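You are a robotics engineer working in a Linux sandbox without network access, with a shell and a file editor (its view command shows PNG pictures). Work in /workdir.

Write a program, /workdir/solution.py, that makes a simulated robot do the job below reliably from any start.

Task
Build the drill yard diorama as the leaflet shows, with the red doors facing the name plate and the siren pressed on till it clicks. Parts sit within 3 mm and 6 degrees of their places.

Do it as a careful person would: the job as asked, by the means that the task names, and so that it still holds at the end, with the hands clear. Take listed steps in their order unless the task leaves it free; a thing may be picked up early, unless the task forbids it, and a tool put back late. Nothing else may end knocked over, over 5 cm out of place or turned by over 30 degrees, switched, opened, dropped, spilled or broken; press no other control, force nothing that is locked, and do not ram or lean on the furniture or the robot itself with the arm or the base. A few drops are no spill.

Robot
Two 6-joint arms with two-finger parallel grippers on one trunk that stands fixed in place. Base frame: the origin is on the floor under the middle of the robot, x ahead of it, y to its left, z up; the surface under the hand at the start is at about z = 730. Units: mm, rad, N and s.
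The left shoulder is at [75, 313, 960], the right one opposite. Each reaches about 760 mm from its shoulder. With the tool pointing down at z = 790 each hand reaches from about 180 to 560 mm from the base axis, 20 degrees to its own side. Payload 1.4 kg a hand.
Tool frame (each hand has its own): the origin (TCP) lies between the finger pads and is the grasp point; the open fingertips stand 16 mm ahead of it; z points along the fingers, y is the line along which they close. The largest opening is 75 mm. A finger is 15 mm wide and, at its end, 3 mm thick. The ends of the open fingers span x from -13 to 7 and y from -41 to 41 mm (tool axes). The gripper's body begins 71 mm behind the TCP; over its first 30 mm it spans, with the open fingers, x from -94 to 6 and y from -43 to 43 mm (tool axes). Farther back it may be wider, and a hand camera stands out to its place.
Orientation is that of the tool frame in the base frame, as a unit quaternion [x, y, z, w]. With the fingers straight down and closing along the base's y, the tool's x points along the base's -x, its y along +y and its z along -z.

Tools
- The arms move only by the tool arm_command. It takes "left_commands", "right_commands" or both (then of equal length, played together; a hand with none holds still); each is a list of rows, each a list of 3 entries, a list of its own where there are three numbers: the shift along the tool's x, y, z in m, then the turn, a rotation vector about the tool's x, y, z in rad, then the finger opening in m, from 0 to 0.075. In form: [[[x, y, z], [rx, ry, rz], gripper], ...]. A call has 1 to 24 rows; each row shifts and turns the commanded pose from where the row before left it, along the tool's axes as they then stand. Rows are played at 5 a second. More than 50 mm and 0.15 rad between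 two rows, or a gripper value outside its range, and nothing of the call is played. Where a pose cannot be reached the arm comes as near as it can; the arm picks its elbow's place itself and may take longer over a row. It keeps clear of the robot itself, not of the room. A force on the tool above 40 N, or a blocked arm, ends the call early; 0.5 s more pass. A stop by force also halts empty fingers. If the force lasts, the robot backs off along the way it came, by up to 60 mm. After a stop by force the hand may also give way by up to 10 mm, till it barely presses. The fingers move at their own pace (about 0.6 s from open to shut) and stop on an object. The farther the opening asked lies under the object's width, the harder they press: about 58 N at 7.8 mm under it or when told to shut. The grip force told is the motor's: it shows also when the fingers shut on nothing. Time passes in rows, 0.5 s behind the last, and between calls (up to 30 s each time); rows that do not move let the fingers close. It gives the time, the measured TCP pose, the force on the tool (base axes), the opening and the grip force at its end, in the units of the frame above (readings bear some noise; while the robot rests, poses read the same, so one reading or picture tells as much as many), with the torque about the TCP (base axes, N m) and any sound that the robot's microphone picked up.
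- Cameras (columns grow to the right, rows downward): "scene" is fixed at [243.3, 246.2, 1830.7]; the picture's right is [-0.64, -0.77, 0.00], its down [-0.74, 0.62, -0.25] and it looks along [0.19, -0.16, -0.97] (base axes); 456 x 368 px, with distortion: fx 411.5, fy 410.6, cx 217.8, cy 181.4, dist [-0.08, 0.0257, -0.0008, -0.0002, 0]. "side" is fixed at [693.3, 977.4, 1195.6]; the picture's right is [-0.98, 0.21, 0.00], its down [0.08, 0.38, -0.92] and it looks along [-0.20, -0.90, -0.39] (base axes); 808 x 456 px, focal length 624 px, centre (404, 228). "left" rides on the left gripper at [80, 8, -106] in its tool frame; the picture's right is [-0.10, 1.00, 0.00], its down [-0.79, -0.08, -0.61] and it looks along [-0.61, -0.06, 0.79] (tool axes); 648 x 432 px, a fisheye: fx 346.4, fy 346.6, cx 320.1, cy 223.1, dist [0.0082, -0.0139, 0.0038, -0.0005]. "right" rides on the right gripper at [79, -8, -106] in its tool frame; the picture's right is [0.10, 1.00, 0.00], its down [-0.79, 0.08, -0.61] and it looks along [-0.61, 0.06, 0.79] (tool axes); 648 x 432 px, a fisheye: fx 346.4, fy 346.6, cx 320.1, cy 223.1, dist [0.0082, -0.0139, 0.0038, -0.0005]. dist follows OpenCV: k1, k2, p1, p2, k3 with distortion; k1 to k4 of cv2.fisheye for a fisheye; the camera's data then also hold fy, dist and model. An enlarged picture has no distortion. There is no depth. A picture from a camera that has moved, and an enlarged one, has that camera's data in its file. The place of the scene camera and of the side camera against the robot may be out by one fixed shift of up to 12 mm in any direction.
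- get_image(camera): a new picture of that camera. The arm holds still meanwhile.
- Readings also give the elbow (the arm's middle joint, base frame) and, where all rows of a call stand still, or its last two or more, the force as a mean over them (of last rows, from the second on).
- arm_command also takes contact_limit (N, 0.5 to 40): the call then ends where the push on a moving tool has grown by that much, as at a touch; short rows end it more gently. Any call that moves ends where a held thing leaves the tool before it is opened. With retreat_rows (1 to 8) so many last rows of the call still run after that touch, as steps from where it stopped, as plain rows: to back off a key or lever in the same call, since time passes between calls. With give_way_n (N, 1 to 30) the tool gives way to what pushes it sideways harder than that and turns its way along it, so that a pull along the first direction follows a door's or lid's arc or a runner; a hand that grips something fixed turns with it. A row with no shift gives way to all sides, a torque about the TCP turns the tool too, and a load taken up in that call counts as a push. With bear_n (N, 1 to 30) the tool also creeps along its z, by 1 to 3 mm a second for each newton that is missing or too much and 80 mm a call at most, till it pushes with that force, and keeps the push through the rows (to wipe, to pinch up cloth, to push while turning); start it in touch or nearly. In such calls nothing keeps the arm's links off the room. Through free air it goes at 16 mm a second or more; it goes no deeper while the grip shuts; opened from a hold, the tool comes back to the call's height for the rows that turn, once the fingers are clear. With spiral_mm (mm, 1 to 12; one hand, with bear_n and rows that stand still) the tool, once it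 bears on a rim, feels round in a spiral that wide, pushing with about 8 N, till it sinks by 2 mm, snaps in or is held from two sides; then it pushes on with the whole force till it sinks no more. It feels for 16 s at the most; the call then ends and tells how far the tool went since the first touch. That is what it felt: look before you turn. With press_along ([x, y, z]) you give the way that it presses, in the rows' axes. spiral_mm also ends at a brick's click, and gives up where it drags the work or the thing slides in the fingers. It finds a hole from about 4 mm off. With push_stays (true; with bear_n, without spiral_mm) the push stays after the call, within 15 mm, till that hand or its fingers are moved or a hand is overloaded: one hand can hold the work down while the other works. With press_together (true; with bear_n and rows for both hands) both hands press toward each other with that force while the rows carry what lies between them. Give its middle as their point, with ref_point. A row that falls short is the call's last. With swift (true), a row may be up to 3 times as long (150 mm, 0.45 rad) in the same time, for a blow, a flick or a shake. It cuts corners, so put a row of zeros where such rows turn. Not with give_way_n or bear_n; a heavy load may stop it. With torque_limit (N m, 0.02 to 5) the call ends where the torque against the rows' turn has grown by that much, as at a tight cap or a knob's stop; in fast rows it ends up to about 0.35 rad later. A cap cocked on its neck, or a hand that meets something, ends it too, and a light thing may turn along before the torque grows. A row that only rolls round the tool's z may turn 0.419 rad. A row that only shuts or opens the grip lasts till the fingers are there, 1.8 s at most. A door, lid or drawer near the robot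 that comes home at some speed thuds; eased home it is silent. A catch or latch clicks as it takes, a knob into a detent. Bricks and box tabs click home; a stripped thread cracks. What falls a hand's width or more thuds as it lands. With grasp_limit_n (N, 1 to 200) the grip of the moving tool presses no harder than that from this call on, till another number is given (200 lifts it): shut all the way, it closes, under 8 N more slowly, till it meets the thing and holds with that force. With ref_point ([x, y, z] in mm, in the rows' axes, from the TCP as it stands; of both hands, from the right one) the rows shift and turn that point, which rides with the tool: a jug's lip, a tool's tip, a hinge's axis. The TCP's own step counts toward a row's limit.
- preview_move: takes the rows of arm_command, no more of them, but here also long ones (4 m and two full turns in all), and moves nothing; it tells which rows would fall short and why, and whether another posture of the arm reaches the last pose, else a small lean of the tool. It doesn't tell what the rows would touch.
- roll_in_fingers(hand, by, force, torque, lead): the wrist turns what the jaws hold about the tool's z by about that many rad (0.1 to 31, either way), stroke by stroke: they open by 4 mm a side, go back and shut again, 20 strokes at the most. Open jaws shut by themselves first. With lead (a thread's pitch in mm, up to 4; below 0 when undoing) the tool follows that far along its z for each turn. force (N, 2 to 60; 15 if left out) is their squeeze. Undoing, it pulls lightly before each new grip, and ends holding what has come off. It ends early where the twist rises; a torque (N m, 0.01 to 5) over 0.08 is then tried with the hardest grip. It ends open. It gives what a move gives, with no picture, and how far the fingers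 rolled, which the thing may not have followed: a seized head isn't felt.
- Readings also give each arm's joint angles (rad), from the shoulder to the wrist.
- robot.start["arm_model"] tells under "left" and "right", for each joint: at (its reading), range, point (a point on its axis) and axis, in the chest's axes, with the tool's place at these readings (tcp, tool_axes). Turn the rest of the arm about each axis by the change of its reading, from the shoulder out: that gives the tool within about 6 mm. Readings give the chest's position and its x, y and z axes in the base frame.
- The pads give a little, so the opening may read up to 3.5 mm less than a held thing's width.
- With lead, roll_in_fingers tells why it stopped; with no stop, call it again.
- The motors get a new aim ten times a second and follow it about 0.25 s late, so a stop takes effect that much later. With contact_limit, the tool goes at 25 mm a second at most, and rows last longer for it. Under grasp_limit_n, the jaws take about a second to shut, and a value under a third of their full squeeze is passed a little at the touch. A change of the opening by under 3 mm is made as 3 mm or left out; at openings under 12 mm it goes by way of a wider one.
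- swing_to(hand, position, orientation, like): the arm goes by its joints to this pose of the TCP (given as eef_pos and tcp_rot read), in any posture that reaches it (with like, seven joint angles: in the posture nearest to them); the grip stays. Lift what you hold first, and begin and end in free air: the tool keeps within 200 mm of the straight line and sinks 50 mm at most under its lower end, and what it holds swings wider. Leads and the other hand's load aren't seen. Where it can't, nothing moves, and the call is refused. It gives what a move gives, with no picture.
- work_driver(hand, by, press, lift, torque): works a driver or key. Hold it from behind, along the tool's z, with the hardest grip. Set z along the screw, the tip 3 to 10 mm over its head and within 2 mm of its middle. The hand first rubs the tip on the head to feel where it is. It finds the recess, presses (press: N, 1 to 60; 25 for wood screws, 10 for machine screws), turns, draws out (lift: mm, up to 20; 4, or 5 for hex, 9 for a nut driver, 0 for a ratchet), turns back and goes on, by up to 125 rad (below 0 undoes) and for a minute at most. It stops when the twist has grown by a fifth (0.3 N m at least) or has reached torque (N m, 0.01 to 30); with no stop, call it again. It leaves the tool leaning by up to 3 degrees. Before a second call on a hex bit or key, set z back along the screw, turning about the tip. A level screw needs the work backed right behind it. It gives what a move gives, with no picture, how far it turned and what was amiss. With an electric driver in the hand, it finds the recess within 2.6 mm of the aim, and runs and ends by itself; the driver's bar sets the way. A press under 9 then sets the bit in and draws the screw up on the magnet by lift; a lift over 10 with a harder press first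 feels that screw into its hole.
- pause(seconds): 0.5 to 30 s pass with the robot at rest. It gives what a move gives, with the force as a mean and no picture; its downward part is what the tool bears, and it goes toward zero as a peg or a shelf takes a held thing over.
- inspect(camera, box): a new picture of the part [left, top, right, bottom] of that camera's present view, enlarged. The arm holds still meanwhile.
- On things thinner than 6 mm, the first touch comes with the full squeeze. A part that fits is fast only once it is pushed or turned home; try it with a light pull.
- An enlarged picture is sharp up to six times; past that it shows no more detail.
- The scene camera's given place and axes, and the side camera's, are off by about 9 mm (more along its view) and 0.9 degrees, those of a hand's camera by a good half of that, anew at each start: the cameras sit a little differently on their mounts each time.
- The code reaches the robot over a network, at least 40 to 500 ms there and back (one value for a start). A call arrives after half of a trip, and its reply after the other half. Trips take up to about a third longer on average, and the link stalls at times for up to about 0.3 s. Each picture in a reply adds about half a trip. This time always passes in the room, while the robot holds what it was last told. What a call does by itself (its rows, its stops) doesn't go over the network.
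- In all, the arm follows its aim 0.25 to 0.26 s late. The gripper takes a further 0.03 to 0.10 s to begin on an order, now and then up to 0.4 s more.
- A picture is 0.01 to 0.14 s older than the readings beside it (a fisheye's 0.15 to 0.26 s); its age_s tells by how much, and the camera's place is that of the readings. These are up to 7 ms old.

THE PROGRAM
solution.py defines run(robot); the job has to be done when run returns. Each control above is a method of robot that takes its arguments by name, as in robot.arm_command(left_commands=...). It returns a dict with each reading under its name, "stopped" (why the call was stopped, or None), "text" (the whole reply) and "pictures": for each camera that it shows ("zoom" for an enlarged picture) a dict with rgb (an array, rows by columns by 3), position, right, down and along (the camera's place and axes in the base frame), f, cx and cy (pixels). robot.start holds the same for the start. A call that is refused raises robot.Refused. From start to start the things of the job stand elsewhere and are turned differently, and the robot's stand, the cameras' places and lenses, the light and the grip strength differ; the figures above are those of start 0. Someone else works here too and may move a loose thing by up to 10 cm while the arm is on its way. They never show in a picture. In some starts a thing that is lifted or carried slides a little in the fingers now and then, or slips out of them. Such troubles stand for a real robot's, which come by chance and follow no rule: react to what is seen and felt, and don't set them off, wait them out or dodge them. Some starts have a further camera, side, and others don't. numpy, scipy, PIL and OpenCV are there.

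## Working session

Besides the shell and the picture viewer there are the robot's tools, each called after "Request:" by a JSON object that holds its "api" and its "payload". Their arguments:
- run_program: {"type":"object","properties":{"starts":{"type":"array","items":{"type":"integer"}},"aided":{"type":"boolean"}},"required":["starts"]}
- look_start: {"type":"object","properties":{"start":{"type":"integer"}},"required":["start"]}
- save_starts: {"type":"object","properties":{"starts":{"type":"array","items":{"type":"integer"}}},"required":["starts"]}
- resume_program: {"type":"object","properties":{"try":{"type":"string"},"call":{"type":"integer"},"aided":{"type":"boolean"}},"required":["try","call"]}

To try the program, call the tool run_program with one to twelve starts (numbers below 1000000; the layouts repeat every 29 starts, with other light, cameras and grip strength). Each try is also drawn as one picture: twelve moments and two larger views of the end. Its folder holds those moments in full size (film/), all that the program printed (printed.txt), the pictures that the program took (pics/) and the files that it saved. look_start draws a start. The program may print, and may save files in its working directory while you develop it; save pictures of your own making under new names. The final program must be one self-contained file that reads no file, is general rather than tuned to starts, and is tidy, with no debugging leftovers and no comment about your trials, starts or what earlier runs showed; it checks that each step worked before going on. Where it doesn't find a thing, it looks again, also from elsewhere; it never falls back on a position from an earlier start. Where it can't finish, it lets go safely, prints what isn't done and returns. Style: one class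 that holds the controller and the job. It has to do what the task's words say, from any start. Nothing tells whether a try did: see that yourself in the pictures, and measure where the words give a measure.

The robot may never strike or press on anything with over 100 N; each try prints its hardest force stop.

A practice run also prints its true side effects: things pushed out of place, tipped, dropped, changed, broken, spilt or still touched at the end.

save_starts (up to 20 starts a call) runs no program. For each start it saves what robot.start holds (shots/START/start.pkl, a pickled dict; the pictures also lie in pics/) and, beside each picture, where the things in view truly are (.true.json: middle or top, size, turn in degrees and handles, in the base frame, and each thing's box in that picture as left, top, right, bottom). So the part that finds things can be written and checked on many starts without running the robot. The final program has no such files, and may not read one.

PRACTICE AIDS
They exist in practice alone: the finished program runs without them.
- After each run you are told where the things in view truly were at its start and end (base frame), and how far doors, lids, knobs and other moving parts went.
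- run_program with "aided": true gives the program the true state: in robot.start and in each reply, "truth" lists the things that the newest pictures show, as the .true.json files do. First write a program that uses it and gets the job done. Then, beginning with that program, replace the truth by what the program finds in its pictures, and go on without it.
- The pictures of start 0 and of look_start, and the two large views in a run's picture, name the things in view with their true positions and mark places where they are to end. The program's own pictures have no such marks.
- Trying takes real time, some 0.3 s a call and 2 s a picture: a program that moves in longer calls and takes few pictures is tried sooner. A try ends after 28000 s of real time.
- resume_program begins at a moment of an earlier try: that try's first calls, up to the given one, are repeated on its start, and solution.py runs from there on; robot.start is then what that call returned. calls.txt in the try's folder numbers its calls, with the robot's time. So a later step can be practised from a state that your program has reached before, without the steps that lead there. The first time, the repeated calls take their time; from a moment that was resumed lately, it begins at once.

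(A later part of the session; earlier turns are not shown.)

```bash
cd /workdir; cat src/e_belief.py src/f_motion.py
```

```text
# ---------------------------------------------------------------- the job

JOINT_OFFSETS = np.array([0.8, 2, 2, 2.4, 0.8, 2.4]) * DEG  # how far a joint may lie from its reading
JOINT_PLAY = np.array([0.12, 0.12, 0.14, 0.16, 0.14, 0.25]) * DEG  # the part of that which changes with each move
PARKED = {"left": (0.6, -0.36, 2.2, 1.3, 0, -0.8), "right": (-0.1, -0.36, 2.2, 1.3, 0, -0.8)}
CARRYING_GRIP, PRESSING_GRIP = 40, 58  # N
HOVER = 4.5  # mm over the mouth of a seat
REGRASP = 6  # the cost of setting a part down on the way, against those of strain and of narrow gaps
WORKPLACE = (470, 270)  # half the length and width of the area around the board in which parts are sought


class Builder:
    """Builds the diorama with whichever arm suits each part.

    Arms, cameras and things are nodes, each with a pose in its parent's frame. One Kalman filter holds the
    doubt about them all, so every picture both places the things and corrects the arms' readings.
    """

    def __init__(self, robot):
        self.robot = robot
        self.nodes, self.doubt = [], np.zeros((0, 0))
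        self.arms = [self.add_arm(name) for name in SIDES]
        self.scene = self.add_camera("scene", None, spread(12, 0.7))
        self.trunk = self.add_thing(TRUNK, known=True)
        self.board = self.add_thing(BOARD)
        self.table, self.base = self.add_thing(TABLE, self.board), self.add_thing(BASE, self.board)
        self.leaflet = self.add_thing(LEAFLET)
        self.parts = [self.add_thing(sort)
                      for sort in (BUTT, SHELL, ROOF, STOREY, STOREY, STOREY, DECK, SIREN, POST, POST)]
        self.steps = []
        for sort, below, site, depth, play in STEPS:
            self.steps.append(Bag(sort=sort, below=None if below is None else self.steps[below], site=shift(site),
                                  depth=depth, play=play, part=None))

    # ------------------------------------------------------------ what is where

    def add_node(self, doubt, parent=None, **traits):
        slot = slice(len(self.doubt), len(self.doubt) + len(doubt))
        self.doubt = block_diag(self.doubt, doubt)
        self.nodes.append(Bag(**{"T": np.eye(4), "side": 0, "sort": None, **traits}, slot=slot, parent=parent))
        return self.nodes[-1]

    def add_arm(self, name):
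        arm = self.add_node(np.diag(np.r_[JOINT_OFFSETS, JOINT_PLAY] ** 2), name=name, side=SIDES[name],
                            errors=np.zeros(12), sag=np.zeros(6), drag=np.ones(6), opening=75.0, load=None)
        self.read(arm, self.robot.start)
        arm.command = arm.joints
        arm.camera = self.add_camera(name, arm, spread(4.6, 0.4))
        return arm

    def add_camera(self, name, arm, doubt):
        lens = view_of(self.robot.start["pictures"][name])
        T = inv(tool_at(arm.side, arm.joints)) @ lens.T if arm else lens.T
        return self.add_node(doubt, arm, name=name, lens=lens, T=T, mount=T)

    def add_thing(self, sort, parent=None, known=False):
        return self.add_node(spread(0.01, 0.001), parent, sort=sort, plain=sort, known=known,
                             faces=np.zeros((4, 3)), hints=[], sought=False, clicked=False)

    def posture(self, arm):
        return arm.joints + arm.errors[:6] + arm.errors[6:]

    def where(self, node):
        if node.side:
            return tool_at(node.side, self.posture(node))
        return self.where(node.parent) @ node.T if node.parent else node.T

    def move_node(self, node, T, doubt, parent=None):
        """Believe a thing to be at the pose T, with a doubt of its own given in the room's axes."""
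        frame = self.where(parent) if parent else np.eye(4)
        axes = np.kron(np.eye(2), frame[:3, :3])
        node.T, node.parent, node.known = inv(frame) @ T, parent, True
        self.doubt[node.slot], self.doubt[:, node.slot] = 0, 0
        self.doubt[node.slot, node.slot] = axes.T @ doubt @ axes

    def loosen(self, node, mm, degrees):
        self.doubt[node.slot, node.slot] += spread(mm, degrees)

    def slopes(self, node, pivot):
        """How a node's pose, as a twist about the pivot, depends on all the filter's unknowns."""
        slopes = self.slopes(node.parent, pivot) if node.parent else np.zeros((6, len(self.doubt)))
        if node.side:
            slopes[:, node.slot] = np.tile(jacobian(node.side, self.posture(node), pivot), 2)
        else:
            R = self.where(node.parent)[:3, :3] if node.parent else np.eye(3)
            slopes[:, node.slot] = np.block([[R, skew(self.where(node)[:3, 3] - pivot) @ R], [0 * R, R]])
        return slopes

    def correct(self, slopes, twist, information):
        """Take in a fit whose prior was the filter's own doubt."""
        gain = self.doubt @ slopes.T
        prior = slopes @ gain
        change = gain @ np.linalg.solve(prior, twist)
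        self.doubt -= gain @ information @ np.linalg.inv(np.eye(6) + prior @ information) @ gain.T
        self.doubt = (self.doubt + self.doubt.T) / 2
        for node in self.nodes:
            if node.side:
                node.errors += change[node.slot]
                continue
            step, axis = change[node.slot], node.T[:3, 2]
            if node.sort and node.sort.round:
                step[3:] -= axis * (axis @ step[3:])
            node.T = about(node.T[:3, 3], step) @ node.T

    def things(self, *without):
        return [node for node in self.nodes if node.sort and node.known and not any(node is n for n in without)]

    def obstacles(self, *without):
        return [(thing.sort, self.where(thing)) for thing in self.things(*without)]

    def scenery(self, camera, *without):
        """All that may show in a camera's picture, as forms with poses."""
        forms = [(sort.form, T) for sort, T in self.obstacles(*without)]
        arm = camera.parent
        return forms + [(fingers(round(arm.width)), self.where(arm))] if arm else forms

    # ------------------------------------------------------------ moving

    def read(self, arm, reply):
        raw, side = reply[f"{arm.name}_joint angles"], arm.side
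        joints = np.array([-side * raw[0], raw[1], raw[3], raw[4], side * (raw[5] - np.pi / 2), side * raw[6]])
        tip = tool_at(side, joints)[:3, 3]
        arm.joints = joints + np.linalg.pinv(jacobian(side, joints, tip)[:3], 0.02) @ (reply[f"{arm.name}_eef_pos"] - tip)
        arm.width, arm.force = reply[f"{arm.name}_grip_width"], np.array(reply[f"{arm.name}_wrist_force"])

    def send(self, arm, commands, **options):
        """Play commanded postures, in as many rows and calls as they need. Returns the replies' text."""
        postures = [arm.command]
        for goal in commands:
            step = twist_between(*tool_at(arm.side, np.array([postures[-1], goal])))
            postures += list(np.linspace(postures[-1], goal, int(max(norm(step[:3]) / 46, norm(step[3:]) / 0.14)) + 2)[1:])
        poses = tool_at(arm.side, np.array(postures))
        rows = [[(T[:3, 3] / 1000).tolist(), turn_of(T).tolist(), arm.opening / 1000] for T in inv(poses[:-1]) @ poses[1:]]
        text = ""
        for first in range(0, len(rows), 24):
            before = arm.joints
            reply = self.robot.arm_command(**{f"{arm.name}_commands": rows[first:first + 24]}, **options)
            self.read(arm, reply)
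            self.shake(arm, np.abs(arm.joints - before))
            arm.command = arm.joints if reply["stopped"] else postures[min(first + 24, len(rows))]
            text += reply["text"]
            if reply["stopped"]:
                if arm.load and "left the tool" in reply["stopped"]:
                    self.lose(arm.load)
                raise RuntimeError(f"the {arm.name} arm was stopped: {reply['stopped']}")
        return text

    def shake(self, arm, travel):
        """The farther a joint has moved, the less of what was known about its play still holds."""
        keep = np.exp(-travel / (travel + 0.01) * 0.5 - travel / 0.3)
        play = np.arange(arm.slot.start + 6, arm.slot.stop)
        arm.errors[6:] *= keep
        self.doubt[play] *= keep[:, None]
        self.doubt[:, play] *= keep
        self.doubt[play, play] += (1 - keep**2) * JOINT_PLAY**2

    def follow(self, arm, path, pace=36, free=True):
        """Go along true postures, at so many mm a row, each joint led by as much as its friction holds it back."""
        path = np.vstack([self.posture(arm), path])
        poses = tool_at(arm.side, path)
        steps = np.array([twist_between(A, B) for A, B in zip(poses, poses[1:])])
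        way = np.r_[0, np.cumsum(np.maximum(norm(steps[:, :3]), 280 * norm(steps[:, 3:])) + 1e-6)]
        count = int(way[-1] / pace + 2.2)
        marks = np.cumsum(np.minimum(np.minimum(np.arange(count) + 1.0, count - np.arange(count) - 0.3), 2.2))
        goals = np.array([np.interp(marks / marks[-1] * way[-1], way, angles) for angles in path.T]).T
        goals += arm.joints - path[0]
        senses = np.sign(np.diff(goals, axis=0, prepend=[arm.joints]).round(5))
        commands = goals + arm.sag + senses * arm.drag * friction(arm.side, goals)
        self.send(arm, [*commands, commands[-1]])
        if free:
            missed = np.clip(goals[-1] - arm.joints, -0.02, 0.02)
            arm.sag = np.clip(arm.sag + 0.45 * missed * abs(senses[-1]), -0.04, 0.04)
            arm.drag = np.clip(arm.drag + 0.12 * missed * senses[-1] / FRICTION, 0.5, 1.7)

    def line(self, arm, *goals, pace=14):
        """Take the tool straight to a pose, or from pose to pose."""
        poses = [self.where(arm)]
        for T in goals:
            count = int(norm(T[:3, 3] - poses[-1][:3, 3]) / 8) + 2
            poses += [blend(poses[-1], T, share) for share in np.linspace(0, 1, count)[1:]]
        path = joints_for(arm.side, np.array(poses[1:]))
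        if np.isnan(path).any():
            raise RuntimeError(f"the {arm.name} arm does not reach that far")
        self.follow(arm, np.clip(path - self.offsets(arm), LOW, HIGH) + self.offsets(arm), pace)

    def offsets(self, arm):
        return self.posture(arm) - arm.joints

    def sinking(self, arm, point):
        """How the lifting joint turns, and how a point then moves, for each mm that it lowers the point."""
        way = jacobian(arm.side, self.posture(arm), point)[:3] @ LIFT
        return LIFT / -way[2], way / -way[2]

    def nudge(self, arm, now, goal, slack, way=-Z):
        """The joint steps that best bring a pose that rides with the tool to its goal, and the present miss.

        A joint that starts to move stops inexactly, so those that are not needed stay stuck.
        slack is the miss that does not matter, in mm and degrees: across the way, along it, in tilt and about z.
        """
        shear = np.eye(6)
        shear[:2, 2] = way[:2]
        weights = shear / np.array([slack[0], slack[0], slack[1], slack[2] * DEG, slack[2] * DEG, slack[3] * DEG])[:, None]
        miss, slopes = weights @ twist_between(now, goal), weights @ jacobian(arm.side, self.posture(arm), now[:3, 3])
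        options = []
        for used in itertools.product((0, 1), repeat=6):
            columns = slopes * used
            step = np.linalg.solve(columns.T @ columns + 30 * np.eye(6), columns.T @ miss)
            step = np.clip(arm.joints + step, np.minimum(LOW, arm.joints), np.maximum(HIGH, arm.joints)) - arm.joints
            options.append((((miss - slopes @ step) ** 2).sum() + 0.6 * ((columns * JERK) ** 2).sum(), step))
        return min(options, key=lambda option: option[0])[1], norm(miss)

    def grip(self, arm, opening, **options):
        arm.opening = opening
        self.send(arm, [arm.command] * 2, **options)

    def ease(self, arm):
        """Stop pushing on whatever the tool touches."""
        self.send(arm, [arm.joints + arm.sag] * 2)

    def gaps(self, arm, postures, hand, obstacles):
        """For each posture, the gap between the arm and the obstacles or the other arm at its parking place."""
        other = next(other for other in self.arms if other is not arm)
        obstacles = obstacles + [(PARKED_HAND, tool_at(other.side, np.array(PARKED[other.name])))]
        return np.concatenate([gap_to(obstacles, *arm_balls(arm.side, batch, hand))
                               for batch in np.array_split(postures, len(postures) // 1000 + 1)])

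    def raised(self, arm, joints, z):
        """A posture like the given one with the tool at least so high, drawn in or leant as far as that takes."""
        T = tool_at(arm.side, joints)
        if z <= T[2, 3]:
            return joints
        out, across = spin(Z, joints[0])[:3, :2].T
        changes = list(itertools.product((0, 20, 45, 80, 130, -40), (0, 12, 25, 40)))
        poses = np.array([about(T[:3, 3], np.r_[Z * (z - T[2, 3]) - out * back, -across * lean * DEG]) @ T
                          for back, lean in changes])
        postures = joints_for(arm.side, poses)
        costs = 0.2 * strain(postures - self.offsets(arm)) + np.abs(changes) @ (1 / 50, 1 / 15)
        return postures[costs.argmin()] if np.isfinite(costs.min()) else joints

    def travel(self, arm, goal, opening=None, parking=False):
        """Go to a posture by the lowest way that keeps the arm and its load clear of everything."""
        if np.isnan(goal).any():
            raise RuntimeError(f"the {arm.name} arm does not reach that far")
        for other in self.arms:
            if other is not arm and not parking:
                self.park(other)
        opening = arm.opening if opening is None else opening
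        hand = hand_balls(*((arm.width,) * 2 if arm.load else sorted((arm.width, opening))))
        if arm.load:
            hand = np.r_[hand, np.pad(at(arm.load.T, arm.load.sort.skin), ((0, 0), (0, 1)))]
        start, obstacles = self.posture(arm), self.obstacles(arm.load)
        ends = tool_at(arm.side, np.array([start, goal]))[:, :3, 3]
        ways = []
        for rise in (None, 0, 25, 50, 85, 130, 190):
            stops = [start, goal]
            if rise is not None:
                z = min(ends[:, 2].max() + rise, ends[:, 2].min() + 260)
                stops[1:1] = self.raised(arm, start, z), self.raised(arm, goal, z)
            path = np.vstack([np.linspace(a, b, int(np.abs(b - a).max() / 0.025) + 2) for a, b in zip(stops, stops[1:])])
            gaps = self.gaps(arm, path, hand, obstacles)
            away = norm(tool_at(arm.side, path)[:, None, :2, 3] - ends[:, :2])
            wanted = np.minimum((gaps[[0, -1]] - 2 + 0.2 * away).min(1), 18)
            ways.append(((gaps - wanted).min(), (gaps - np.minimum(wanted, 5)).min(), path))
            if ways[-1][0] >= 0:
                break
        _, spare, path = max(ways, key=lambda way: min(way[0], 0) + 3 * min(way[1], 0))
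        if spare < -2:
            raise RuntimeError(f"the {arm.name} arm has no free way")
        arm.opening = opening
        self.follow(arm, path)

    def park(self, arm):
        goal = np.array(PARKED[arm.name])
        if np.abs(arm.joints - goal).max() > 0.1:
            self.travel(arm, goal + self.offsets(arm), parking=True)
```

```bash
cd /workdir; cat src/g_look.py
```

```text
    # ------------------------------------------------------------ looking

    def picture(self, camera, points=None):
        """A new picture, enlarged on the points if there are any."""
        if points is None:
            picture = self.robot.get_image(camera=camera.name)["pictures"][camera.name]
        else:
            camera.lens.T = self.where(camera)
            pixels, size = project(camera.lens, points), np.array(camera.lens.rgb.shape[1::-1])
            half = np.minimum(max(np.ptp(pixels, axis=0).max() / 2, size[0] / 12), size / 2)
            middle = np.clip((pixels.min(0) + pixels.max(0)) / 2, half, size - half)
            picture = self.enlarged(camera, middle, half)
        view, arm = view_of(picture), camera.parent
        if arm:
            joints = joints_for(arm.side, view.T @ inv(camera.mount))
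            arm.joints = joints if np.abs(joints - arm.joints).max() < 0.05 else arm.joints
        view.T, view.cast = self.where(camera), camera.lens.cast
        return view

    def enlarged(self, camera, middle, half):
        frame = [int(round(edge)) for edge in (*(middle - half), *(middle + half))]
        return self.robot.inspect(camera=camera.name, box=frame)["pictures"]["zoom"]

    def around(self, thing, margin):
        low, high = thing.sort.form.low - margin, thing.sort.form.high + margin
        return at(self.where(thing), list(itertools.product(*zip(low, high))))

    def take_in(self, view, camera, node, form, others, least):
        """Fit a node's form in a picture and, if at least so much of it matches, believe the fit."""
        view.T, T = self.where(camera), self.where(node)
        pivot = T[:3, 3]
        slopes = self.slopes(node, pivot) - self.slopes(camera, pivot)
        result = fit(view, [(form, T)], others, pivot, slopes @ self.doubt @ slopes.T + spread(0.02, 0.005))
        good = result.match >= least and result.edges >= 12
        if good and node.sort and node.sort.width:
            shown, colours = agreement(view, node.sort, result.motion @ T, others)
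            good = shown > 0.08 and colours > 0.5
        if good:
            self.correct(slopes, result.twist, result.information)
            view.T = self.where(camera)
        return good

    def observe(self, view, camera, thing):
        others = self.scenery(camera, thing)
        good = self.take_in(view, camera, thing, thing.sort.form, others, 0.25)
        if good and thing.sort.key == BRICK:
            self.read_faces(view, thing, others)
        return good

    def look(self, camera, *subjects, points=None):
        """Take a picture and fit what it shows. Returns the picture and, for each subject, whether it is there."""
        view = self.picture(camera, points)
        return view, self.study(view, camera, *subjects)

    def study(self, view, camera, *subjects):
        forms = self.scenery(camera)
        balance(view, forms, next(k for k, (form, _) in enumerate(forms) if form is BOARD.form))
        camera.lens.cast = view.cast
        seen = {}
        resting = [part for part in self.parts if part.known and not part.parent.side]
        for thing in (self.base, self.board, *subjects, *resting):
            if id(thing) not in seen and self.in_view(view, thing):
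                seen[id(thing)] = bool(self.observe(view, camera, thing))
        for part in resting[::-1]:
            if camera.parent and seen.get(id(part)) is False and self.gone(view, camera, part):
                self.lose(part)
        return [seen.get(id(subject), False) for subject in subjects]

    def gone(self, view, camera, part):
        """Whether a part's place is in plain view and shows something else."""
        T = self.where(part)
        if any(other.parent is part for other in self.parts) or norm(T[:3, 3] - view.T[:3, 3]) > 10 * part.sort.width + 100:
            return False
        shown, colours = agreement(view, part.sort, T, self.scenery(camera, part))
        return shown > 0.7 and colours < 0.25

    def in_view(self, view, thing):
        return inside(view, project(view, self.around(thing, 0))).any() or not thing.sort.width

    def read_faces(self, view, part, others):
        """Weigh each wall in view as bare, with a window or with doors, by how red it is."""
        T, eye = self.where(part), view.T[:3, 3]
        half = part.sort.form.high[:2].round()
        across = (-5.5, 5.5) if part.plain is STOREY else (-28, -14, 14, 28)
        for face in (0, 1, 2, 3) if part.plain is STOREY else (0, 2):
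            wall = T @ spin(Z, face * np.pi / 2) @ shift(0, -half[1 - face % 2], 0)
            spots = at(wall, [(x + dx, -0.2, z) for x in across for dx in (-2, 0, 2) for z in range(19, 34, 2)])
            rays, distance = unit(spots - eye), norm(spots - eye)
            facing = (rays @ wall[:3, 1]).mean()
            shown = (cast(others, eye, rays)[0] > distance) & inside(view, project(view, spots), 2)
            if facing > 0.17 and shown.mean() > 0.45:
                red = np.median(seen_tints(view, spots[None, shown], 0.5)[0, :, 1])
                weight = min(1, facing * 25 * view.f[0] / distance.mean() / 14) ** 2
                part.faces[face] += weight * ((np.clip(red, 0.1, 0.9) - np.array([0.51, 0.1, 0.9])) / 0.13).clip(-3, 3) ** 2
        self.identify(part)

    def identify(self, part):
        """Tell a storey's sort, or the side of the doors, if the walls seen so far leave no doubt."""
        bare, window, door = part.faces.T
        if part.plain is SHELL:
            options = [(door[k] + bare[2 - k], HOUSE, k) for k in (0, 2)]
        elif part.plain is STOREY:
            options = [(bare.sum() - bare[k] + door[k], GROUND, k) for k in range(4)] + [(window.sum(), WINDOW, 0)]
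        else:
            return
        (least, sort, face), second = sorted(options, key=lambda option: option[0])[:2]
        if second[0] - least > 6:
            part.sort, part.T = sort, part.T @ spin(Z, face * np.pi / 2)
            part.faces = np.roll(part.faces, -face, 0)

    def vantages(self, arm, target, distances):
        """Free postures that have a point in the hand camera's view, and what each costs."""
        poses = [shift(target) @ spin(Z, yaw * DEG) @ spin(Y, -lean * DEG) @ DOWN @ shift(aside, 0, -distance)
                 for yaw in range(-165, 180, 15) for lean in (-15, 0, 15, 30) for aside in (0, 70) for distance in distances]
        postures = joints_for(arm.side, np.array(poses))
        costs = strain(postures - self.offsets(arm))
        postures, costs = postures[costs < 1], costs[costs < 1]
        free = self.gaps(arm, postures, hand_balls(75, 75), self.obstacles()) > 38
        return postures[free], costs[free] + 0.1 * np.abs(postures[free] - self.posture(arm)).max(1)

    def walk_round(self, part):
        """Look at the walls of a part that have not been seen yet."""
        T = self.where(part)
        middle, options = at(T, part.sort.middle), []
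        normals = np.array([(T @ spin(Z, face * np.pi / 2))[:3, 1] for face in range(4)])
        unseen = np.exp(-np.ptp(part.faces, axis=1) / 4) * ((1, 1, 1, 1) if part.sort is STOREY else (1, 0, 1, 0))
        for arm in self.arms:
            postures, costs = self.vantages(arm, middle, (110, 170))
            eyes = at(tool_at(arm.side, postures), arm.camera.T[:3, 3])
            facing = unit(middle - 28 * normals - eyes[:, None])[..., None, :] @ normals[..., None]
            clear = np.array([cast(self.scenery(self.scene, part), middle, unit(eye - middle)[None])[2][0] < 0 for eye in eyes])
            gains = np.clip((facing[..., 0, 0] - 0.17) / 0.25, 0, 1) @ unseen * clear
            options += [(gain - 0.3 * cost + 0.05 * np.random.random(), arm, posture)
                        for gain, cost, posture in zip(gains, costs, postures)]
        if not options:
            raise RuntimeError(f"no hand gets near the {part.sort.name}")
        _, arm, posture = max(options, key=lambda option: option[0])
        self.travel(arm, posture, 75)
        self.check(arm, part)

    def check(self, arm, part):
        """Look closely at a loose part; where it has gone, seek it nearby."""
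        self.loosen(part, 3, 4)
        centre = self.where(part)[:3, 3]
        view, (there,) = self.look(arm.camera, part)
        if not there:
            self.lose(part)
            self.search(view, arm.camera, centre, 160)
            raise RuntimeError(f"the {part.sort.name} is not where it was")
        if part.sort is BUTT or part.sort is SIREN:
            self.reconsider(arm.camera, part)

    def reconsider(self, camera, part):
        """A small round part looks much the same however it lies, so try all its ways in an enlarged picture."""
        view, sort, T = self.picture(camera, self.around(part, 18)), part.sort, self.where(part)
        ways = [way for rest in sort.rests
                for _, way in guesses(view, sort, rest, self.level_at(at(T, sort.middle)), 8, self.ground())]
        ways += [way @ about(sort.middle, np.r_[0, 0, 0, np.pi * X]) for way in (T, *ways) if abs(way[2, 2]) < 0.5]
        others = self.scenery(camera, part)
        score, way = max((self.rate(view, sort, way, others) for way in ways), key=lambda pair: pair[0])
        if score > 1.05 * self.rate(view, sort, T, others)[0] and way[:3, 2] @ T[:3, 2] < 0.9:
            self.move_node(part, way, spread(2, 3), self.board)
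        self.observe(view, camera, part)

    def lose(self, part):
        part.T = self.where(part)
        part.known, part.parent, part.hints, part.sought = False, None, [part.T], False
        part.sort, part.faces = part.plain, np.zeros((4, 3))
        for arm in self.arms:
            if arm.load is part:
                arm.load = None
        for step in self.steps:
            if step.part is part or step.below and not step.below.part:
                step.part = None

    def ground(self):
        return [(thing.sort.form, self.where(thing)) for thing in (self.table, self.board, self.base)]

    def level_at(self, point):
        """The point on the table, the board or the base that lies over or under a point."""
        top = np.r_[point[:2], TABLE_Z + 100]
        return top - Z * min(cast(self.ground(), top, -Z[None])[0][0], 100)

    def rate(self, view, sort, T, others):
        """Fit a guess. Returns how well it then explains the picture, and the pose."""
        result = fit(view, [(sort.form, T)], others, T[:3, 3], spread((3, 3, 4), (6, 6, 7)), 160)
        shown, colours = agreement(view, sort, result.motion @ T, others)
        return result.match * colours**2 * min(1, shown / 0.6), result.motion @ T

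    def search(self, view, camera, centre, half):
        """Find missing parts in a picture, within so far of a centre."""
        ground = self.ground()
        for ways, least in ((slice(0, 1), 0.33), (slice(None), 0.24)):
            missing, others = [part for part in self.parts if not part.known], self.scenery(camera)
            known = [(form, T) for form, T in others if not any(form is flat for flat, _ in ground)]
            found = []
            for sort in {id(part.sort): part.sort for part in missing}.values():
                poses = [T for part in missing if part.sort is sort for T in part.hints]
                level = np.r_[centre[:2], TABLE_Z + BOARD_HEIGHT + sort.middle[2]]
                for spot in patches(view, sort, level, half, known, 4 + 4 * (sort.key in (BRICK, STONE))):
                    for rest in sort.rests[ways]:
                        drawn = guesses(view, sort, rest, self.level_at(spot), max(0.7 * sort.radius, 12), ground)
                        poses += [T for score, T in drawn if score > 0.3]
                found += [(*self.rate(view, sort, T, others), sort) for T in poses]
            for score, T, sort in sorted(found, key=lambda item: -item[0]):
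                part = next((part for part in missing if part.sort is sort and not part.known), None)
                core = at(T, sort.skin * 0.7 + sort.middle * 0.3)[None]
                if part and score > least and gap_to(self.obstacles(self.board, self.table, self.base), core)[0] > 0:
                    self.move_node(part, T, spread(3, 4), self.board)
                    self.observe(view, camera, part)

    def find_base(self, camera):
        view = self.picture(camera)
        centre = np.array([460, 0, TABLE_Z + BOARD_HEIGHT])
        ground = [(BOARD.form, shift(460, 0, TABLE_Z) @ spin(Z, -np.pi / 2))]
        prior = spread(10, (3, 3, 6)) if camera.parent else spread((8, 8, 3), (0.5, 0.5, 6))
        fits = [(fit(view, [(BASE.form, T)], self.scenery(camera), T[:3, 3], prior), T)
                for _, T in guesses(view, BASE, BASE.rests[0], centre, (200, 300), ground, 5)]
        result, T = max(fits, key=lambda pair: pair[0].match)
        T = result.motion @ T
        T = shift(*T[:2, 3], TABLE_Z) @ spin(Z, np.arctan2(T[1, 0], T[0, 0]))
        self.move_node(self.board, T, spread((25, 25, 5), (0.1, 0.1, 2)))
        self.move_node(self.base, T @ shift(0, 0, BOARD_HEIGHT), spread((1.5, 1.5, 0.1), (0.03, 0.03, 0.4)), self.board)
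        self.table.known = True
        if not self.look(camera, self.base, points=None if camera.parent else self.around(self.base, 70))[1][0]:
            self.board.known = self.base.known = self.table.known = False

    def find_leaflet(self, view, camera):
        """The leaflet is in the arms' way, and its pictures must not be taken for parts."""
        starts = [self.where(self.board) @ shift(x, 0, 0) @ LEAFLET_SITE for x in range(-120, 121, 60)]
        others, prior = self.scenery(camera, self.leaflet), spread((12, 35, 2), (0.1, 1, 6))
        result, T = max(((fit(view, [(LEAFLET.form, T)], others, T[:3, 3], prior), T) for T in starts),
                        key=lambda pair: pair[0].match * min(pair[0].edges, 100))
        if result.match > 0.35:
            self.move_node(self.leaflet, result.motion @ T, spread(5, 1), self.board)

    def overview(self):
        """Search the whole workplace as the scene camera sees it, joined from enlarged pictures."""
        for arm in self.arms:
            self.park(arm)
        whole = self.picture(self.scene)
        size = np.array(whole.rgb.shape[1::-1])
        area = at(self.where(self.board), level_grid(Z * 30, WORKPLACE, 30).reshape(-1, 3))
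        pixels = project(whole, area)
        pixels = pixels[inside(whole, pixels)]
        half = size / 2 / np.clip(0.9 * norm(area - whole.T[:3, 3]).mean() / whole.f[0], 1, 6)
        counts = np.ceil(np.ptp(pixels, axis=0) / (1.9 * half)).astype(int)
        middles = [(pixels.min(0) + pixels.max(0)) / 2 + (np.array(index) - (counts - 1) / 2) * 1.9 * half
                   for index in np.ndindex(*counts)]
        view = mosaic(whole, [view_of(self.enlarged(self.scene, np.clip(middle, half, size - half), half))
                              for middle in middles if (abs(pixels - middle) < half * 0.85).all(1).any()])
        self.study(view, self.scene)
        if not self.leaflet.known:
            self.find_leaflet(view, self.scene)
        self.search(view, self.scene, self.where(self.board)[:3, 3], abs(self.where(self.board)[:2, :2]) @ WORKPLACE)

    def calibrate(self, arm):
        """Find the hand's camera by the fingers, and the joints' offsets by the base from three sides."""
        target, taken = at(self.where(self.base), (-70 * arm.side, 0, BASE_HEIGHT)), []
        for _ in range(3):
            postures, costs = self.vantages(arm, target, (130, 190))
            if not len(postures):
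                return
            spans = [norm((postures - other) * (3, 2, 2, 2, 2, 1)) for other in taken]
            taken.append(postures[((np.min(spans, 0) if taken else abs(postures[:, 5])) - 2 * costs).argmax()])
            self.travel(arm, taken[-1], 75)
            view = self.picture(arm.camera)
            self.take_in(view, arm.camera, arm, fingers(round(arm.width)), self.scenery(self.scene), 0.25)
            self.study(view, arm.camera)
            self.search(view, arm.camera, target, 260)

    def survey(self):
        """Find the base, with a hand's camera if the arms hide it from above, and then all else."""
        for arm in self.arms:
            self.park(arm)
        self.find_base(self.scene)
        for arm in self.arms:
            if not self.base.known:
                self.travel(arm, joints_for(arm.side, shift(340, 50 + 90 * arm.side, 950) @ DOWN))
                self.find_base(arm.camera)
                self.park(arm)
        if not self.base.known:
            raise RuntimeError("the base is not to be seen")
        for post, site in zip(self.parts[-2:], HOLDER_SITES):
            post.hints = [self.where(self.board) @ shift(*site, BOARD_HEIGHT)]
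        self.overview()
        for arm in self.arms:
            self.calibrate(arm)

    def seek(self, part):
        """Look for a missing part where it was last, then from above, then all over the workplace."""
        spots = [T[:3, 3] for T in part.hints] + [None]
        spots += list(at(self.where(self.board), [(x, y, 20) for x in (330, -330, 120, -120) for y in (-110, 110)]))
        for spot in spots:
            if part.known:
                return
            if spot is None:
                self.overview()
                continue
            spot, options = self.level_at(spot), []
            for arm in self.arms:
                postures, costs = self.vantages(arm, spot, (170, 230))
                steep = (tool_at(arm.side, postures) @ arm.camera.T)[:, 2, 2]
                options += [(cost, arm, posture) for cost, posture in zip(costs + 2 * steep, postures)]
            if options:
                _, arm, posture = min(options, key=lambda option: option[0])
                self.travel(arm, posture, 75)
                self.search(self.look(arm.camera)[0], arm.camera, spot, 220)
```

```bash
cd /workdir; cat src/h_plan.py src/i_hands.py src/j_job.py
```

```text
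    # ------------------------------------------------------------ planning

    def costs_at(self, arm, part, places, grasps, least=1.2):
        """What each grasp costs at each place, in each of the part's like turns; infinite where it cannot be made."""
        tools = places[:, None, None] @ part.sort.turns[:, None] @ grasps
        size, tools = tools.shape[:3], tools.reshape(-1, 4, 4)
        costs = np.where(tools[:, 2, 2] < 0.1, 1.5 * (1 + tools[:, 2, 2]), np.inf)
        still = np.eye(4)
        stages = ((still, still), (still, shift(0, 0, -45)), (shift(0, 0, 24), still))
        for lift, back in stages:
            left = np.isfinite(costs)
            costs[left] += 0.4 * strain(joints_for(arm.side, lift @ tools[left] @ back) - self.offsets(arm))
        hand, obstacles = hand_balls(part.sort.width, opening_for(part.sort)), self.obstacles(part)
        for lift, back in stages:
            left = np.isfinite(costs)
            gaps = self.gaps(arm, joints_for(arm.side, lift @ tools[left] @ back), hand, obstacles)
            costs[left] += np.where(gaps > least, 2.5 * np.maximum(1 - gaps / 10, 0) ** 2, np.inf)
        return costs.reshape(size)

    def stations(self, part):
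        """Free places on the board where a part can be set down to be taken anew, lying or standing."""
        sort, board = part.sort, self.where(self.board)
        spots = at(board, [(x, y, BOARD_HEIGHT) for x in range(-330, 331, 15) for y in range(-120, 121, 15)])
        room = gap_to(self.obstacles(part, self.board, self.table), spots[:, None] + Z * 15, most=200)
        edge = (BOARD.form.high[:2] - abs(at(inv(board), spots)[:, :2])).min(1)
        holder = norm(spots[:, :2] - at(board, (*np.mean(HOLDER_SITES, 0), 0))[:2]) - 50
        reach = norm(sort.form.high[:2])
        merit = np.minimum(np.minimum(room, holder) - reach, 45) - 0.03 * norm(spots[:, :2] - (330, 0))
        merit[(np.minimum(room, holder) < reach + 8) | (edge < 0.7 * reach + 4)] = -np.inf
        chosen = []
        while len(chosen) < 10 and np.isfinite(merit.max()):
            chosen.append(spots[merit.argmax()])
            merit[norm(spots - chosen[-1]) < 65] = -np.inf
        upright = self.where(part)[2, 2] > 0.9 and not part.parent.side
        rests = sort.rests[:1] if upright else [T for T in sort.rests if abs(T[2, 2]) < 0.1 or T[2, 2] > 0.9]
        return [shift(spot) @ spin(Z, yaw * DEG) @ shift(-at(rest, sort.middle) * (1, 1, 0)) @ rest
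                for spot in chosen for rest in rests
                for yaw in range(0, 360 // len(sort.turns) if rest[2, 2] > 0.9 else 360, 30)]

    def route(self, part, step, staged):
        """The places for a part, its seat first, and what remains to be paid from each place and from each hold."""
        places = np.array([self.seat(step)] + (self.stations(part) if staged else []))
        grasps = grasps_of(part.sort)
        costs = np.array([self.costs_at(arm, part, places, grasps.holds).min(1) for arm in self.arms])
        remaining = np.r_[0, np.full(len(places) - 1, np.inf)]
        for _ in range(4):
            onward = (costs + remaining[:, None]).min(1) + grasps.costs
            remaining[1:] = (costs + onward[:, None]).min((0, 2))[1:] + REGRASP
        return Bag(places=places, remaining=remaining, onward=onward)

    def plan_pick(self, part, step):
        """The arm, the tool's pose in the part's frame for taking it, and the hold that this gives."""
        grasps = grasps_of(part.sort)
        here = np.array([self.costs_at(arm, part, self.where(part)[None], grasps.takes)[0] for arm in self.arms])
        for staged in (False, True):
            costs = here + grasps.extra + self.route(part, step, staged).onward[:, None, grasps.settled]
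            if costs.min() < REGRASP + 2:
                break
        if not np.isfinite(costs.min()):
            raise RuntimeError(f"no hand can take the {part.sort.name} to its place")
        side, way, grasp = np.unravel_index(costs.argmin(), costs.shape)
        way = part.sort.turns[way]
        return self.arms[side], way @ grasps.takes[grasp], way @ grasps.holds[grasps.settled[grasp]]

    def plan_put(self, arm, step):
        """Where the load goes, held as it is: the node that bears it, the pose in that node's frame and the fit."""
        part = arm.load
        for staged in (False, True):
            route = self.route(part, step, True) if staged else Bag(places=self.seat(step)[None], remaining=np.zeros(1))
            costs = self.costs_at(arm, part, route.places, inv(part.T)[None], 0)[..., 0] + route.remaining[:, None]
            if costs.min() < REGRASP + 2:
                break
        if not np.isfinite(costs.min()):
            raise RuntimeError(f"there is no place for the {part.sort.name}")
        place, way = np.unravel_index(costs.argmin(), costs.shape)
        bearer = self.board if place else self.bearer(step)
        return Bag(bearer=bearer, site=inv(self.where(bearer)) @ route.places[place] @ part.sort.turns[way],
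                   depth=0 if place else step.depth, play=6 if place else step.play)

    def bearer(self, step):
        return step.below.part if step.below else self.base

    def seat(self, step):
        return self.where(self.bearer(step)) @ step.site

    # ------------------------------------------------------------ handling

    def backed(self, part, tool):
        """The tool's pose, in a part's frame, drawn back till the fingertips are clear of the part."""
        return tool @ shift(0, 0, -min(34 - at(inv(tool), part.sort.corners)[:, 2].min(), 65))

    def pick(self, part, step):
        sort = part.sort
        for _ in range(3):
            arm, take, hold = self.plan_pick(part, step)
            planned = self.where(part)
            self.travel(arm, joints_for(arm.side, planned @ self.backed(part, take)), opening_for(sort))
            self.check(arm, part)
            if part.sort is not sort:
                raise RuntimeError(f"that is no {sort.name}")
            if close(planned, self.where(part), 8, 8) and np.isfinite(
                    self.costs_at(arm, part, self.where(part)[None], take[None], 0.5)[0, 0, 0]):
                break
        else:
            raise RuntimeError(f"the {sort.name} is hard to get at")
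        self.line(arm, self.where(part) @ self.backed(part, take), shift(0, 0, 1) @ self.where(part) @ take)
        self.loosen(part, 1, 1.5)
        if not self.look(arm.camera, part)[1][0]:
            raise RuntimeError(f"the {sort.name} is not between the fingers")
        for _ in range(3):
            turns, miss = self.nudge(arm, self.where(arm) @ shift(PINCH), self.where(part) @ take @ shift(PINCH),
                                     (1.2, 1 + take[2, 3] / 30, 2, 2))
            if miss < 1.6 or not turns.any():
                break
            self.follow(arm, self.posture(arm) + turns, pace=8)
        self.grip(arm, 0, grasp_limit_n=CARRYING_GRIP)
        if not -4.5 < arm.width - sort.width < 7:
            raise RuntimeError(f"the fingers have not met the {sort.name}")
        doubt = spread(1.5, 2) if np.allclose(take, hold) else spread(5, 7)
        self.move_node(part, self.where(arm) @ inv(hold), doubt, arm)
        arm.load, part.clicked = part, False
        self.line(arm, shift(0, 0, 24) @ self.where(arm))
        self.see_load(arm)

    def see_load(self, arm, *beside, slide=1.0):
        """Find how the load lies in the fingers now; it may have slid or swung."""
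        part, points = arm.load, None
        if part.sort.round:
            self.look(arm.camera, *beside)
            points = self.around(part, 16)
        self.loosen(part, slide * np.array([2.5, 0.6, 2.5]), slide * np.array([2, 5, 2]))
        view, there = self.look(arm.camera, *beside, part, points=points)
        if not there[-1]:
            ways = [self.where(arm) @ about(PINCH, np.r_[0, 0, 0, Y * swing * DEG]) @ part.T for swing in range(-90, 91, 12)]
            ways += [shift(0, 0, -drop) @ self.where(part) for drop in (6, 12, 18)]
            others = self.scenery(arm.camera, part)
            score, T = max((self.rate(view, part.sort, way, others) for way in ways), key=lambda pair: pair[0])
            if score < 0.16:
                raise RuntimeError(f"the {part.sort.name} is not to be seen in the fingers")
            self.move_node(part, T, spread(2, 3), arm)
            self.observe(view, arm.camera, part)
        if not all(thing.known for thing in beside):
            raise RuntimeError(f"the place for the {part.sort.name} has gone")

    def put(self, arm, step):
        """Set the load into its seat or, if it is not held rightly for that, down on the board."""
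        part = arm.load
        for _ in range(3):
            target, planned = self.plan_put(arm, step), part.T
            self.travel(arm, joints_for(arm.side, self.over(target, target.depth + 16) @ inv(part.T)))
            self.see_load(arm, target.bearer)
            if close(planned, part.T, 4, 6):
                break
        for _ in range(6):
            self.aim(arm, target)
            if self.lower(arm, target):
                return self.release(arm, target.bearer)
        raise RuntimeError(f"the {part.sort.name} does not go into its place")

    def over(self, target, height):
        return shift(0, 0, height) @ self.where(target.bearer) @ target.site

    def aim(self, arm, target):
        """Bring the load to hover where the lifting joint alone will lower it into the mouth of its seat."""
        part = arm.load

        def hover():
            mouth = self.over(target, target.depth)
            way = self.sinking(arm, mouth[:3, 3])[1]
            return shift(-HOVER * way) @ alike(part.sort, mouth, self.where(part)), way

        self.line(arm, hover()[0] @ inv(part.T))
        for left in range(6, -1, -1):
            self.see_load(arm, target.bearer, slide=0.4)
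            goal, way = hover()
            turns, miss = self.nudge(arm, self.where(part), goal, (target.play / 3, 2, 1.4, 1.1), way)
            if miss < 2.2 - 0.08 * left or not (left and turns.any()):
                return
            self.follow(arm, self.posture(arm) + turns, pace=8)

    def lower(self, arm, target):
        """Let the load down and, if it has found the mouth, push it home. Returns whether it is home."""
        part = arm.load
        drop = self.where(part)[2, 3] - self.over(target, target.depth)[2, 3] + 4
        self.follow(arm, self.posture(arm) + drop * self.sinking(arm, self.where(part)[:3, 3])[0], pace=4, free=False)
        for left in (2, 1, 0):
            self.see_load(arm, target.bearer, slide=0.6)
            aside, above, askew = misfit(part.sort, self.where(part), self.over(target, 0))
            stiff = part.sort is SIREN and target.depth and not part.clicked
            if aside < target.play + 0.6 and above < 1.5 and askew < 5 and not stiff:
                return True
            if aside > target.play + 0.3 or not left:
                return False
            if stiff:
                self.press(arm)
            else:
                goal = alike(part.sort, self.over(target, -2.5), self.where(part))
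                turns, _ = self.nudge(arm, self.where(part), goal, (0.8, 0.8, 1.2, 1.5))
                self.follow(arm, self.posture(arm) + turns, pace=4, free=False)

    def press(self, arm):
        """Push the load straight down, harder and harder, till it clicks."""
        part = arm.load
        self.grip(arm, 0, grasp_limit_n=PRESSING_GRIP)
        for force in range(4, 40, 3):
            torques = -force * jacobian(arm.side, self.posture(arm), self.where(part)[:3, 3])[2]
            part.clicked = "click" in self.send(arm, [arm.joints + arm.sag + torques / STIFFNESS] * 2)
            if part.clicked:
                break
        self.ease(arm)

    def release(self, arm, bearer):
        part = arm.load
        self.ease(arm)
        T, tool = self.where(part), inv(part.T)
        self.grip(arm, opening_for(part.sort))
        self.move_node(part, T, spread(1.5, 2), bearer)
        arm.load = None
        self.line(arm, self.where(part) @ self.backed(part, tool))
        self.check(arm, part)

    def withdraw(self, arm):
        """After a setback: write off a load that has gone, and get the hand into free air."""
        if arm.load and arm.width < 3:
            self.lose(arm.load)
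        if not arm.load and arm.opening < 30:
            self.grip(arm, min(75, max(arm.width + 20, 35)))
        T = self.where(arm)
        if np.abs(arm.joints - PARKED[arm.name]).max() > 0.1:
            self.line(arm, shift(0, 0, 20) @ T if arm.load else shift(0, 0, 8) @ T @ shift(0, 0, -45))

    # ------------------------------------------------------------ the steps

    def candidates(self, step):
        """The parts not yet built in that may be the one for a step, likeliest first."""
        plain = {id(HOUSE): SHELL, id(GROUND): STOREY, id(WINDOW): STOREY}.get(id(step.sort), step.sort)
        parts = [part for part in self.parts
                 if (part.sort is step.sort or part.sort is plain) and not any(part is s.part for s in self.steps)]
        seat = self.seat(step)[:3, 3]
        return sorted(parts, key=lambda part: (
            not part.known, part.sort is not step.sort,
            -part.faces[:, 1].sum() * (step.sort is GROUND), norm(self.where(part)[:3, 3] - seat)))

    def seated(self, part, step):
        """Tick a step off if the part sits in its place."""
        aside, above, askew = misfit(part.sort, self.where(part), self.seat(step))
        if aside < 2.4 and -4 < above < 2.8 and askew < 4.5 and (step.sort is not SIREN or part.clicked):
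            self.move_node(part, alike(part.sort, self.seat(step), self.where(part)),
                           spread((0.4, 0.4, 0.2), (0.2, 0.2, 0.8)), self.bearer(step))
            step.part = part
        return step.part is part

    def advance(self, step):
        """Do the next thing that a step needs."""
        arm = next((arm for arm in self.arms if arm.load), None)
        if arm:
            return self.put(arm, step)
        parts = self.candidates(step)
        if not parts:
            for part in self.parts:
                if part.plain is STOREY and not any(part is s.part for s in self.steps):
                    part.sort, part.faces = STOREY, np.zeros((4, 3))
            raise RuntimeError(f"none of the storeys looks like a {step.sort.name}")
        part = parts[0]
        lost = next((other for other in self.parts if not other.known and not other.sought), None)
        if part.known and part.sort is step.sort and self.seated(part, step):
            return
        if lost or not part.known:
            (lost or part).sought = True
            self.seek(lost or part)
        elif part.sort is not step.sort:
            self.walk_round(part)
        else:
            self.pick(part, step)

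    def review(self):
        """Look the whole diorama over from the front."""
        arm = self.arms[0]
        postures, costs = self.vantages(arm, at(self.where(self.base), (0, -40, 70)), (170, 230))
        facing = (tool_at(arm.side, postures) @ arm.camera.T)[:, :3, 2] @ self.where(self.base)[:3, 1]
        self.travel(arm, postures[(costs - 2 * facing).argmin()])
        self.look(arm.camera)
        self.park(arm)

    def build(self):
        setbacks, reviewed = 0, False
        self.survey()
        for _ in range(120):
            step = next((step for step in self.steps if not step.part), None)
            if setbacks > 20 or reviewed and not step:
                break
            try:
                reviewed = False
                if step:
                    self.advance(step)
                else:
                    self.review()
                    reviewed = True
            except (RuntimeError, self.robot.Refused) as trouble:
                print(f"Trying again: {trouble}")
                setbacks += 1
                for arm in self.arms:
                    self.withdraw(arm)
```

```bash
cd /workdir; cat dev/trace.py dev/rec.py dev/show.py dev/ed.py
```

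```text
"""Development tracer: exec'd in the solution's namespace."""
import time as _t, traceback as _tb, pickle as _pk
_NAMES={'tower ground storey':'ground storey','tower window storey':'window storey','tower roof deck':'roof deck','model pump house':'pump house','pump house roof':'roof','model water butt':'water butt','model lantern post':'lantern post','model siren':'siren','diorama base':'base'}
def traced(robot,out='trace.txt'):
    np.set_printoptions(precision=1,suppress=True,linewidth=200)
    F=open(out,'w'); D=[0]
    def say(*a): print('%3d %5.0f'%(robot.n,robot.time),' '*D[0],*a,file=F,flush=True)
    def nm(a):
        if isinstance(a,Bag): return a.name if hasattr(a,'name') else a.sort.name if getattr(a,'sort',None) else ''
        return ''
    class Traced(Builder):
        pass
    def wrap(name,after=None):
        f=getattr(Builder,name)
        def g(s,*a,**k):
            say(name,*[nm(x) for x in a]); D[0]+=1
            try: r=f(s,*a,**k)
            except Exception as e:
                if D[0]==1: say('!!',repr(e))
                raise
            finally: D[0]-=1
            if after: after(s,r,*a)
            return r
        setattr(Traced,name,g)
    for n in 'survey seek walk_round pick put aim lower press release withdraw review overview lose reconsider'.split(): wrap(n)
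    def tilt(T): return np.arccos(np.clip(-T[2,2],-1,1))/DEG
    wrap('plan_pick',lambda s,r,part,step: say('  ->',r[0].name,'at',s.where(part)[:3,3],'pinch',at(r[1],PINCH),'tilt %.0f'%tilt(s.where(part)@r[1]),'askew'*(not np.allclose(r[1],r[2]))))
    wrap('plan_put',lambda s,r,arm,step: say('  ->',r.bearer.sort.name,s.over(r,0)[:3,3],'tilt %.0f'%tilt(s.over(r,0)@inv(arm.load.T))))
    mis0=globals().get('_mis0') or misfit; globals()['_mis0']=mis0
    def mis1(sort,T,seat):
        r=mis0(sort,T,seat)
        if r[0]<30: say('  misfit',twist_between(seat,T)[:3],'%.1fd'%r[2])
        return r
    globals()['misfit']=mis1
    fits=[]; fit0=globals().get('_fit0') or fit; globals()['_fit0']=fit0
    def fit1(*a,**k):
        r=fit0(*a,**k); fits.append(r); return r
    globals()['fit']=fit1
    line=[]
    def take_in(s,view,camera,node,*a):
        g=Builder.take_in(s,view,camera,node,*a); r=fits[-1]; del fits[:]
        if r.edges>=12 and (node.parent is camera.parent or not g or norm(r.twist[:3])>1.5 or node is s.base or any(node is x for x in s._subj)):
            line.append('%s%s %.2f/%.0f %.1fmm %.1fd'%('' if g else 'NO ',nm(node)[:6],r.match,r.edges,norm(r.twist[:3]),norm(r.twist[3:])/DEG))
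        return g
    Traced.take_in=take_in; Traced._subj=()
    def study(s,view,camera,*subj):
        s._subj=subj; del line[:]; r=Builder.study(s,view,camera,*subj); say('see',camera.name,'; '.join(line))
        _pk.dump((robot.n,view.T,view.f,view.c,[(t.sort.name,s.where(t)) for t in s.things()],camera.parent and (s.where(camera.parent),camera.parent.width)),S); S.flush()
        return r
    Traced.study=study; S=open(out+'.pk','wb')
    def nudge(s,arm,now,goal,*a):
        r=Builder.nudge(s,arm,now,goal,*a); t=twist_between(now,goal)
        say('  miss',t[:3],t[3:]/DEG,'%.1f'%r[1],'step',(r[0]*1000).round().astype(int)); return r
    Traced.nudge=nudge
    def grip(s,arm,o,**k): Builder.grip(s,arm,o,**k); say('grip',o,'->',arm.width)
    Traced.grip=grip
    def send(s,arm,c,**k):
        t=Builder.send(s,arm,c,**k); snd=[l for l in t.split('\n') if 'heard' in l or 'reach' in l or 'short' in l]
        if snd or norm(arm.force)>5: say('  F',arm.force,s.where(arm)[:3,3],*snd)
        return t
    Traced.send=send
    def search(s,*a):
        was=[p.known for p in s.parts]; Builder.search(s,*a)
        new=[(p.sort.name,at(s.where(p),p.sort.middle).round().astype(int).tolist(),round(float(s.where(p)[2,2]),2)) for p,w in zip(s.parts,was) if p.known and not w]
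        if new: say('found',*new)
    Traced.search=search
    def seated(s,part,step):
        r=Builder.seated(s,part,step)
        if r: say('SEATED',part.sort.name)
        return r
    kinds={id(v):k for k,v in globals().items() if isinstance(v,Bag)}
    class P(_pk.Pickler):
        def persistent_id(self,o): return kinds.get(id(o))
    def advance(s,step):
        st={k:v for k,v in s.__dict__.items() if k!='robot'}; P(open('state_%03d.pk'%robot.n,'wb')).dump(st)
        return Builder.advance(s,step)
    Traced.advance=advance
    Traced.seated=seated
    return Traced,say
def restore(b,path):
    class U(_pk.Unpickler):
        def persistent_load(self,k): return globals()[k]
    b.__dict__.update(U(open(path,'rb')).load())
"""Recording proxy and replay for development."""
import pickle, time, numpy as np, zlib
class Cap(BaseException): pass
class Rec:
    def __init__(s,robot,sim=1200,real=4000):
        s.r=robot; s.start=robot.start; s.Refused=robot.Refused; s.f=open('log.pk','wb'); s.n=0; s.time=0; s.truth={}; s.put(('start',None,robot.start))
        s.sim=sim+s.time; s.real=time.time()+real
    def put(s,x):
        pickle.dump(zlib.compress(pickle.dumps(x),1),s.f); s.f.flush()
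        s.time=x[2].get('time',s.time); s.last=x[2]
    def __getattr__(s,name):
        def call(**k):
            if s.time>s.sim or time.time()>s.real: raise Cap('cap')
            r=getattr(s.r,name)(**k); s.n+=1; s.put((name,k,r)); return r
        return call
def load(d):
    f=open(d+'/log.pk','rb'); L=[]
    while True:
        try: L.append(pickle.loads(zlib.decompress(pickle.load(f))))
        except EOFError: return L
"""show.py RUN n n n ... : pictures of those calls with the filter's belief drawn in."""
from lib import *
import zlib
def stream(d):
    f=open(d+'/log.pk','rb'); n=0
    while True:
        try: b=pickle.load(f)
        except EOFError: return
        yield n,b; n+=1
def calls(d,ns):
    out={}
    for n,b in stream(d):
        if n in ns: out[n]=pickle.loads(zlib.decompress(b))
        if n>=max(ns): break
    return out
def studies(d):
    f=open(d+'/trace.txt.pk','rb'); S={}
    while True:
        try: s=pickle.load(f); S[s[0]]=s
        except EOFError: return S
KINDS={k.name:k for k in (BASE,BOARD,TABLE,LEAFLET,TRUNK,STOREY,GROUND,WINDOW,HOUSE,ROOF,DECK,SIREN,BUTT,POST)}
if __name__=='__main__':
    d=glob.glob('/workdir/runs/'+sys.argv[1])[0]; opts=[a for a in sys.argv[2:] if '=' in a]; ns=[int(a) for a in sys.argv[2:] if '=' not in a]
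    o=dict(a.split('=') for a in opts); C=calls(d,ns); S=studies(d); ims=[]
    for n in ns:
        name,k,r=C[n]; v=view_of(list(r['pictures'].values())[-1])
        if n in S and 'raw' not in o:
            _,T,f,c,things,tool=S[n][:6]; v.T=T
            th=[(KINDS[a].form,b) for a,b in things if a not in('table','trunk')]
            if tool: th.append((fingers(round(tool[1])),tool[0]))
            im=overlay(v,th,up=2)
        else: im=cv2.resize((255*(v.rgb/255.)**.8).astype('u1'),None,fx=2,fy=2,interpolation=cv2.INTER_CUBIC)
        if 'crop' in o:
            a,b,c_,d_=[2*int(x) for x in o['crop'].split(',')]; im=im[b:d_,a:c_]
        ims.append(im)
    cols=int(o.get('cols',2)); mont(ims,'/tmp/s.png',cols=cols,w=int(o.get('w',1500//cols)),labels=ns)
def sub(p,a,b):
    p='/workdir/src/'+p+'.py'; s=open(p).read(); assert a in s,(p,a); open(p,'w').write(s.replace(a,b))
def cut(p,a,b,new):
    p='/workdir/src/'+p+'.py'; s=open(p).read(); i=s.index(a); j=s.index(b,i) if b else len(s); open(p,'w').write(s[:i]+new+s[j:])
```

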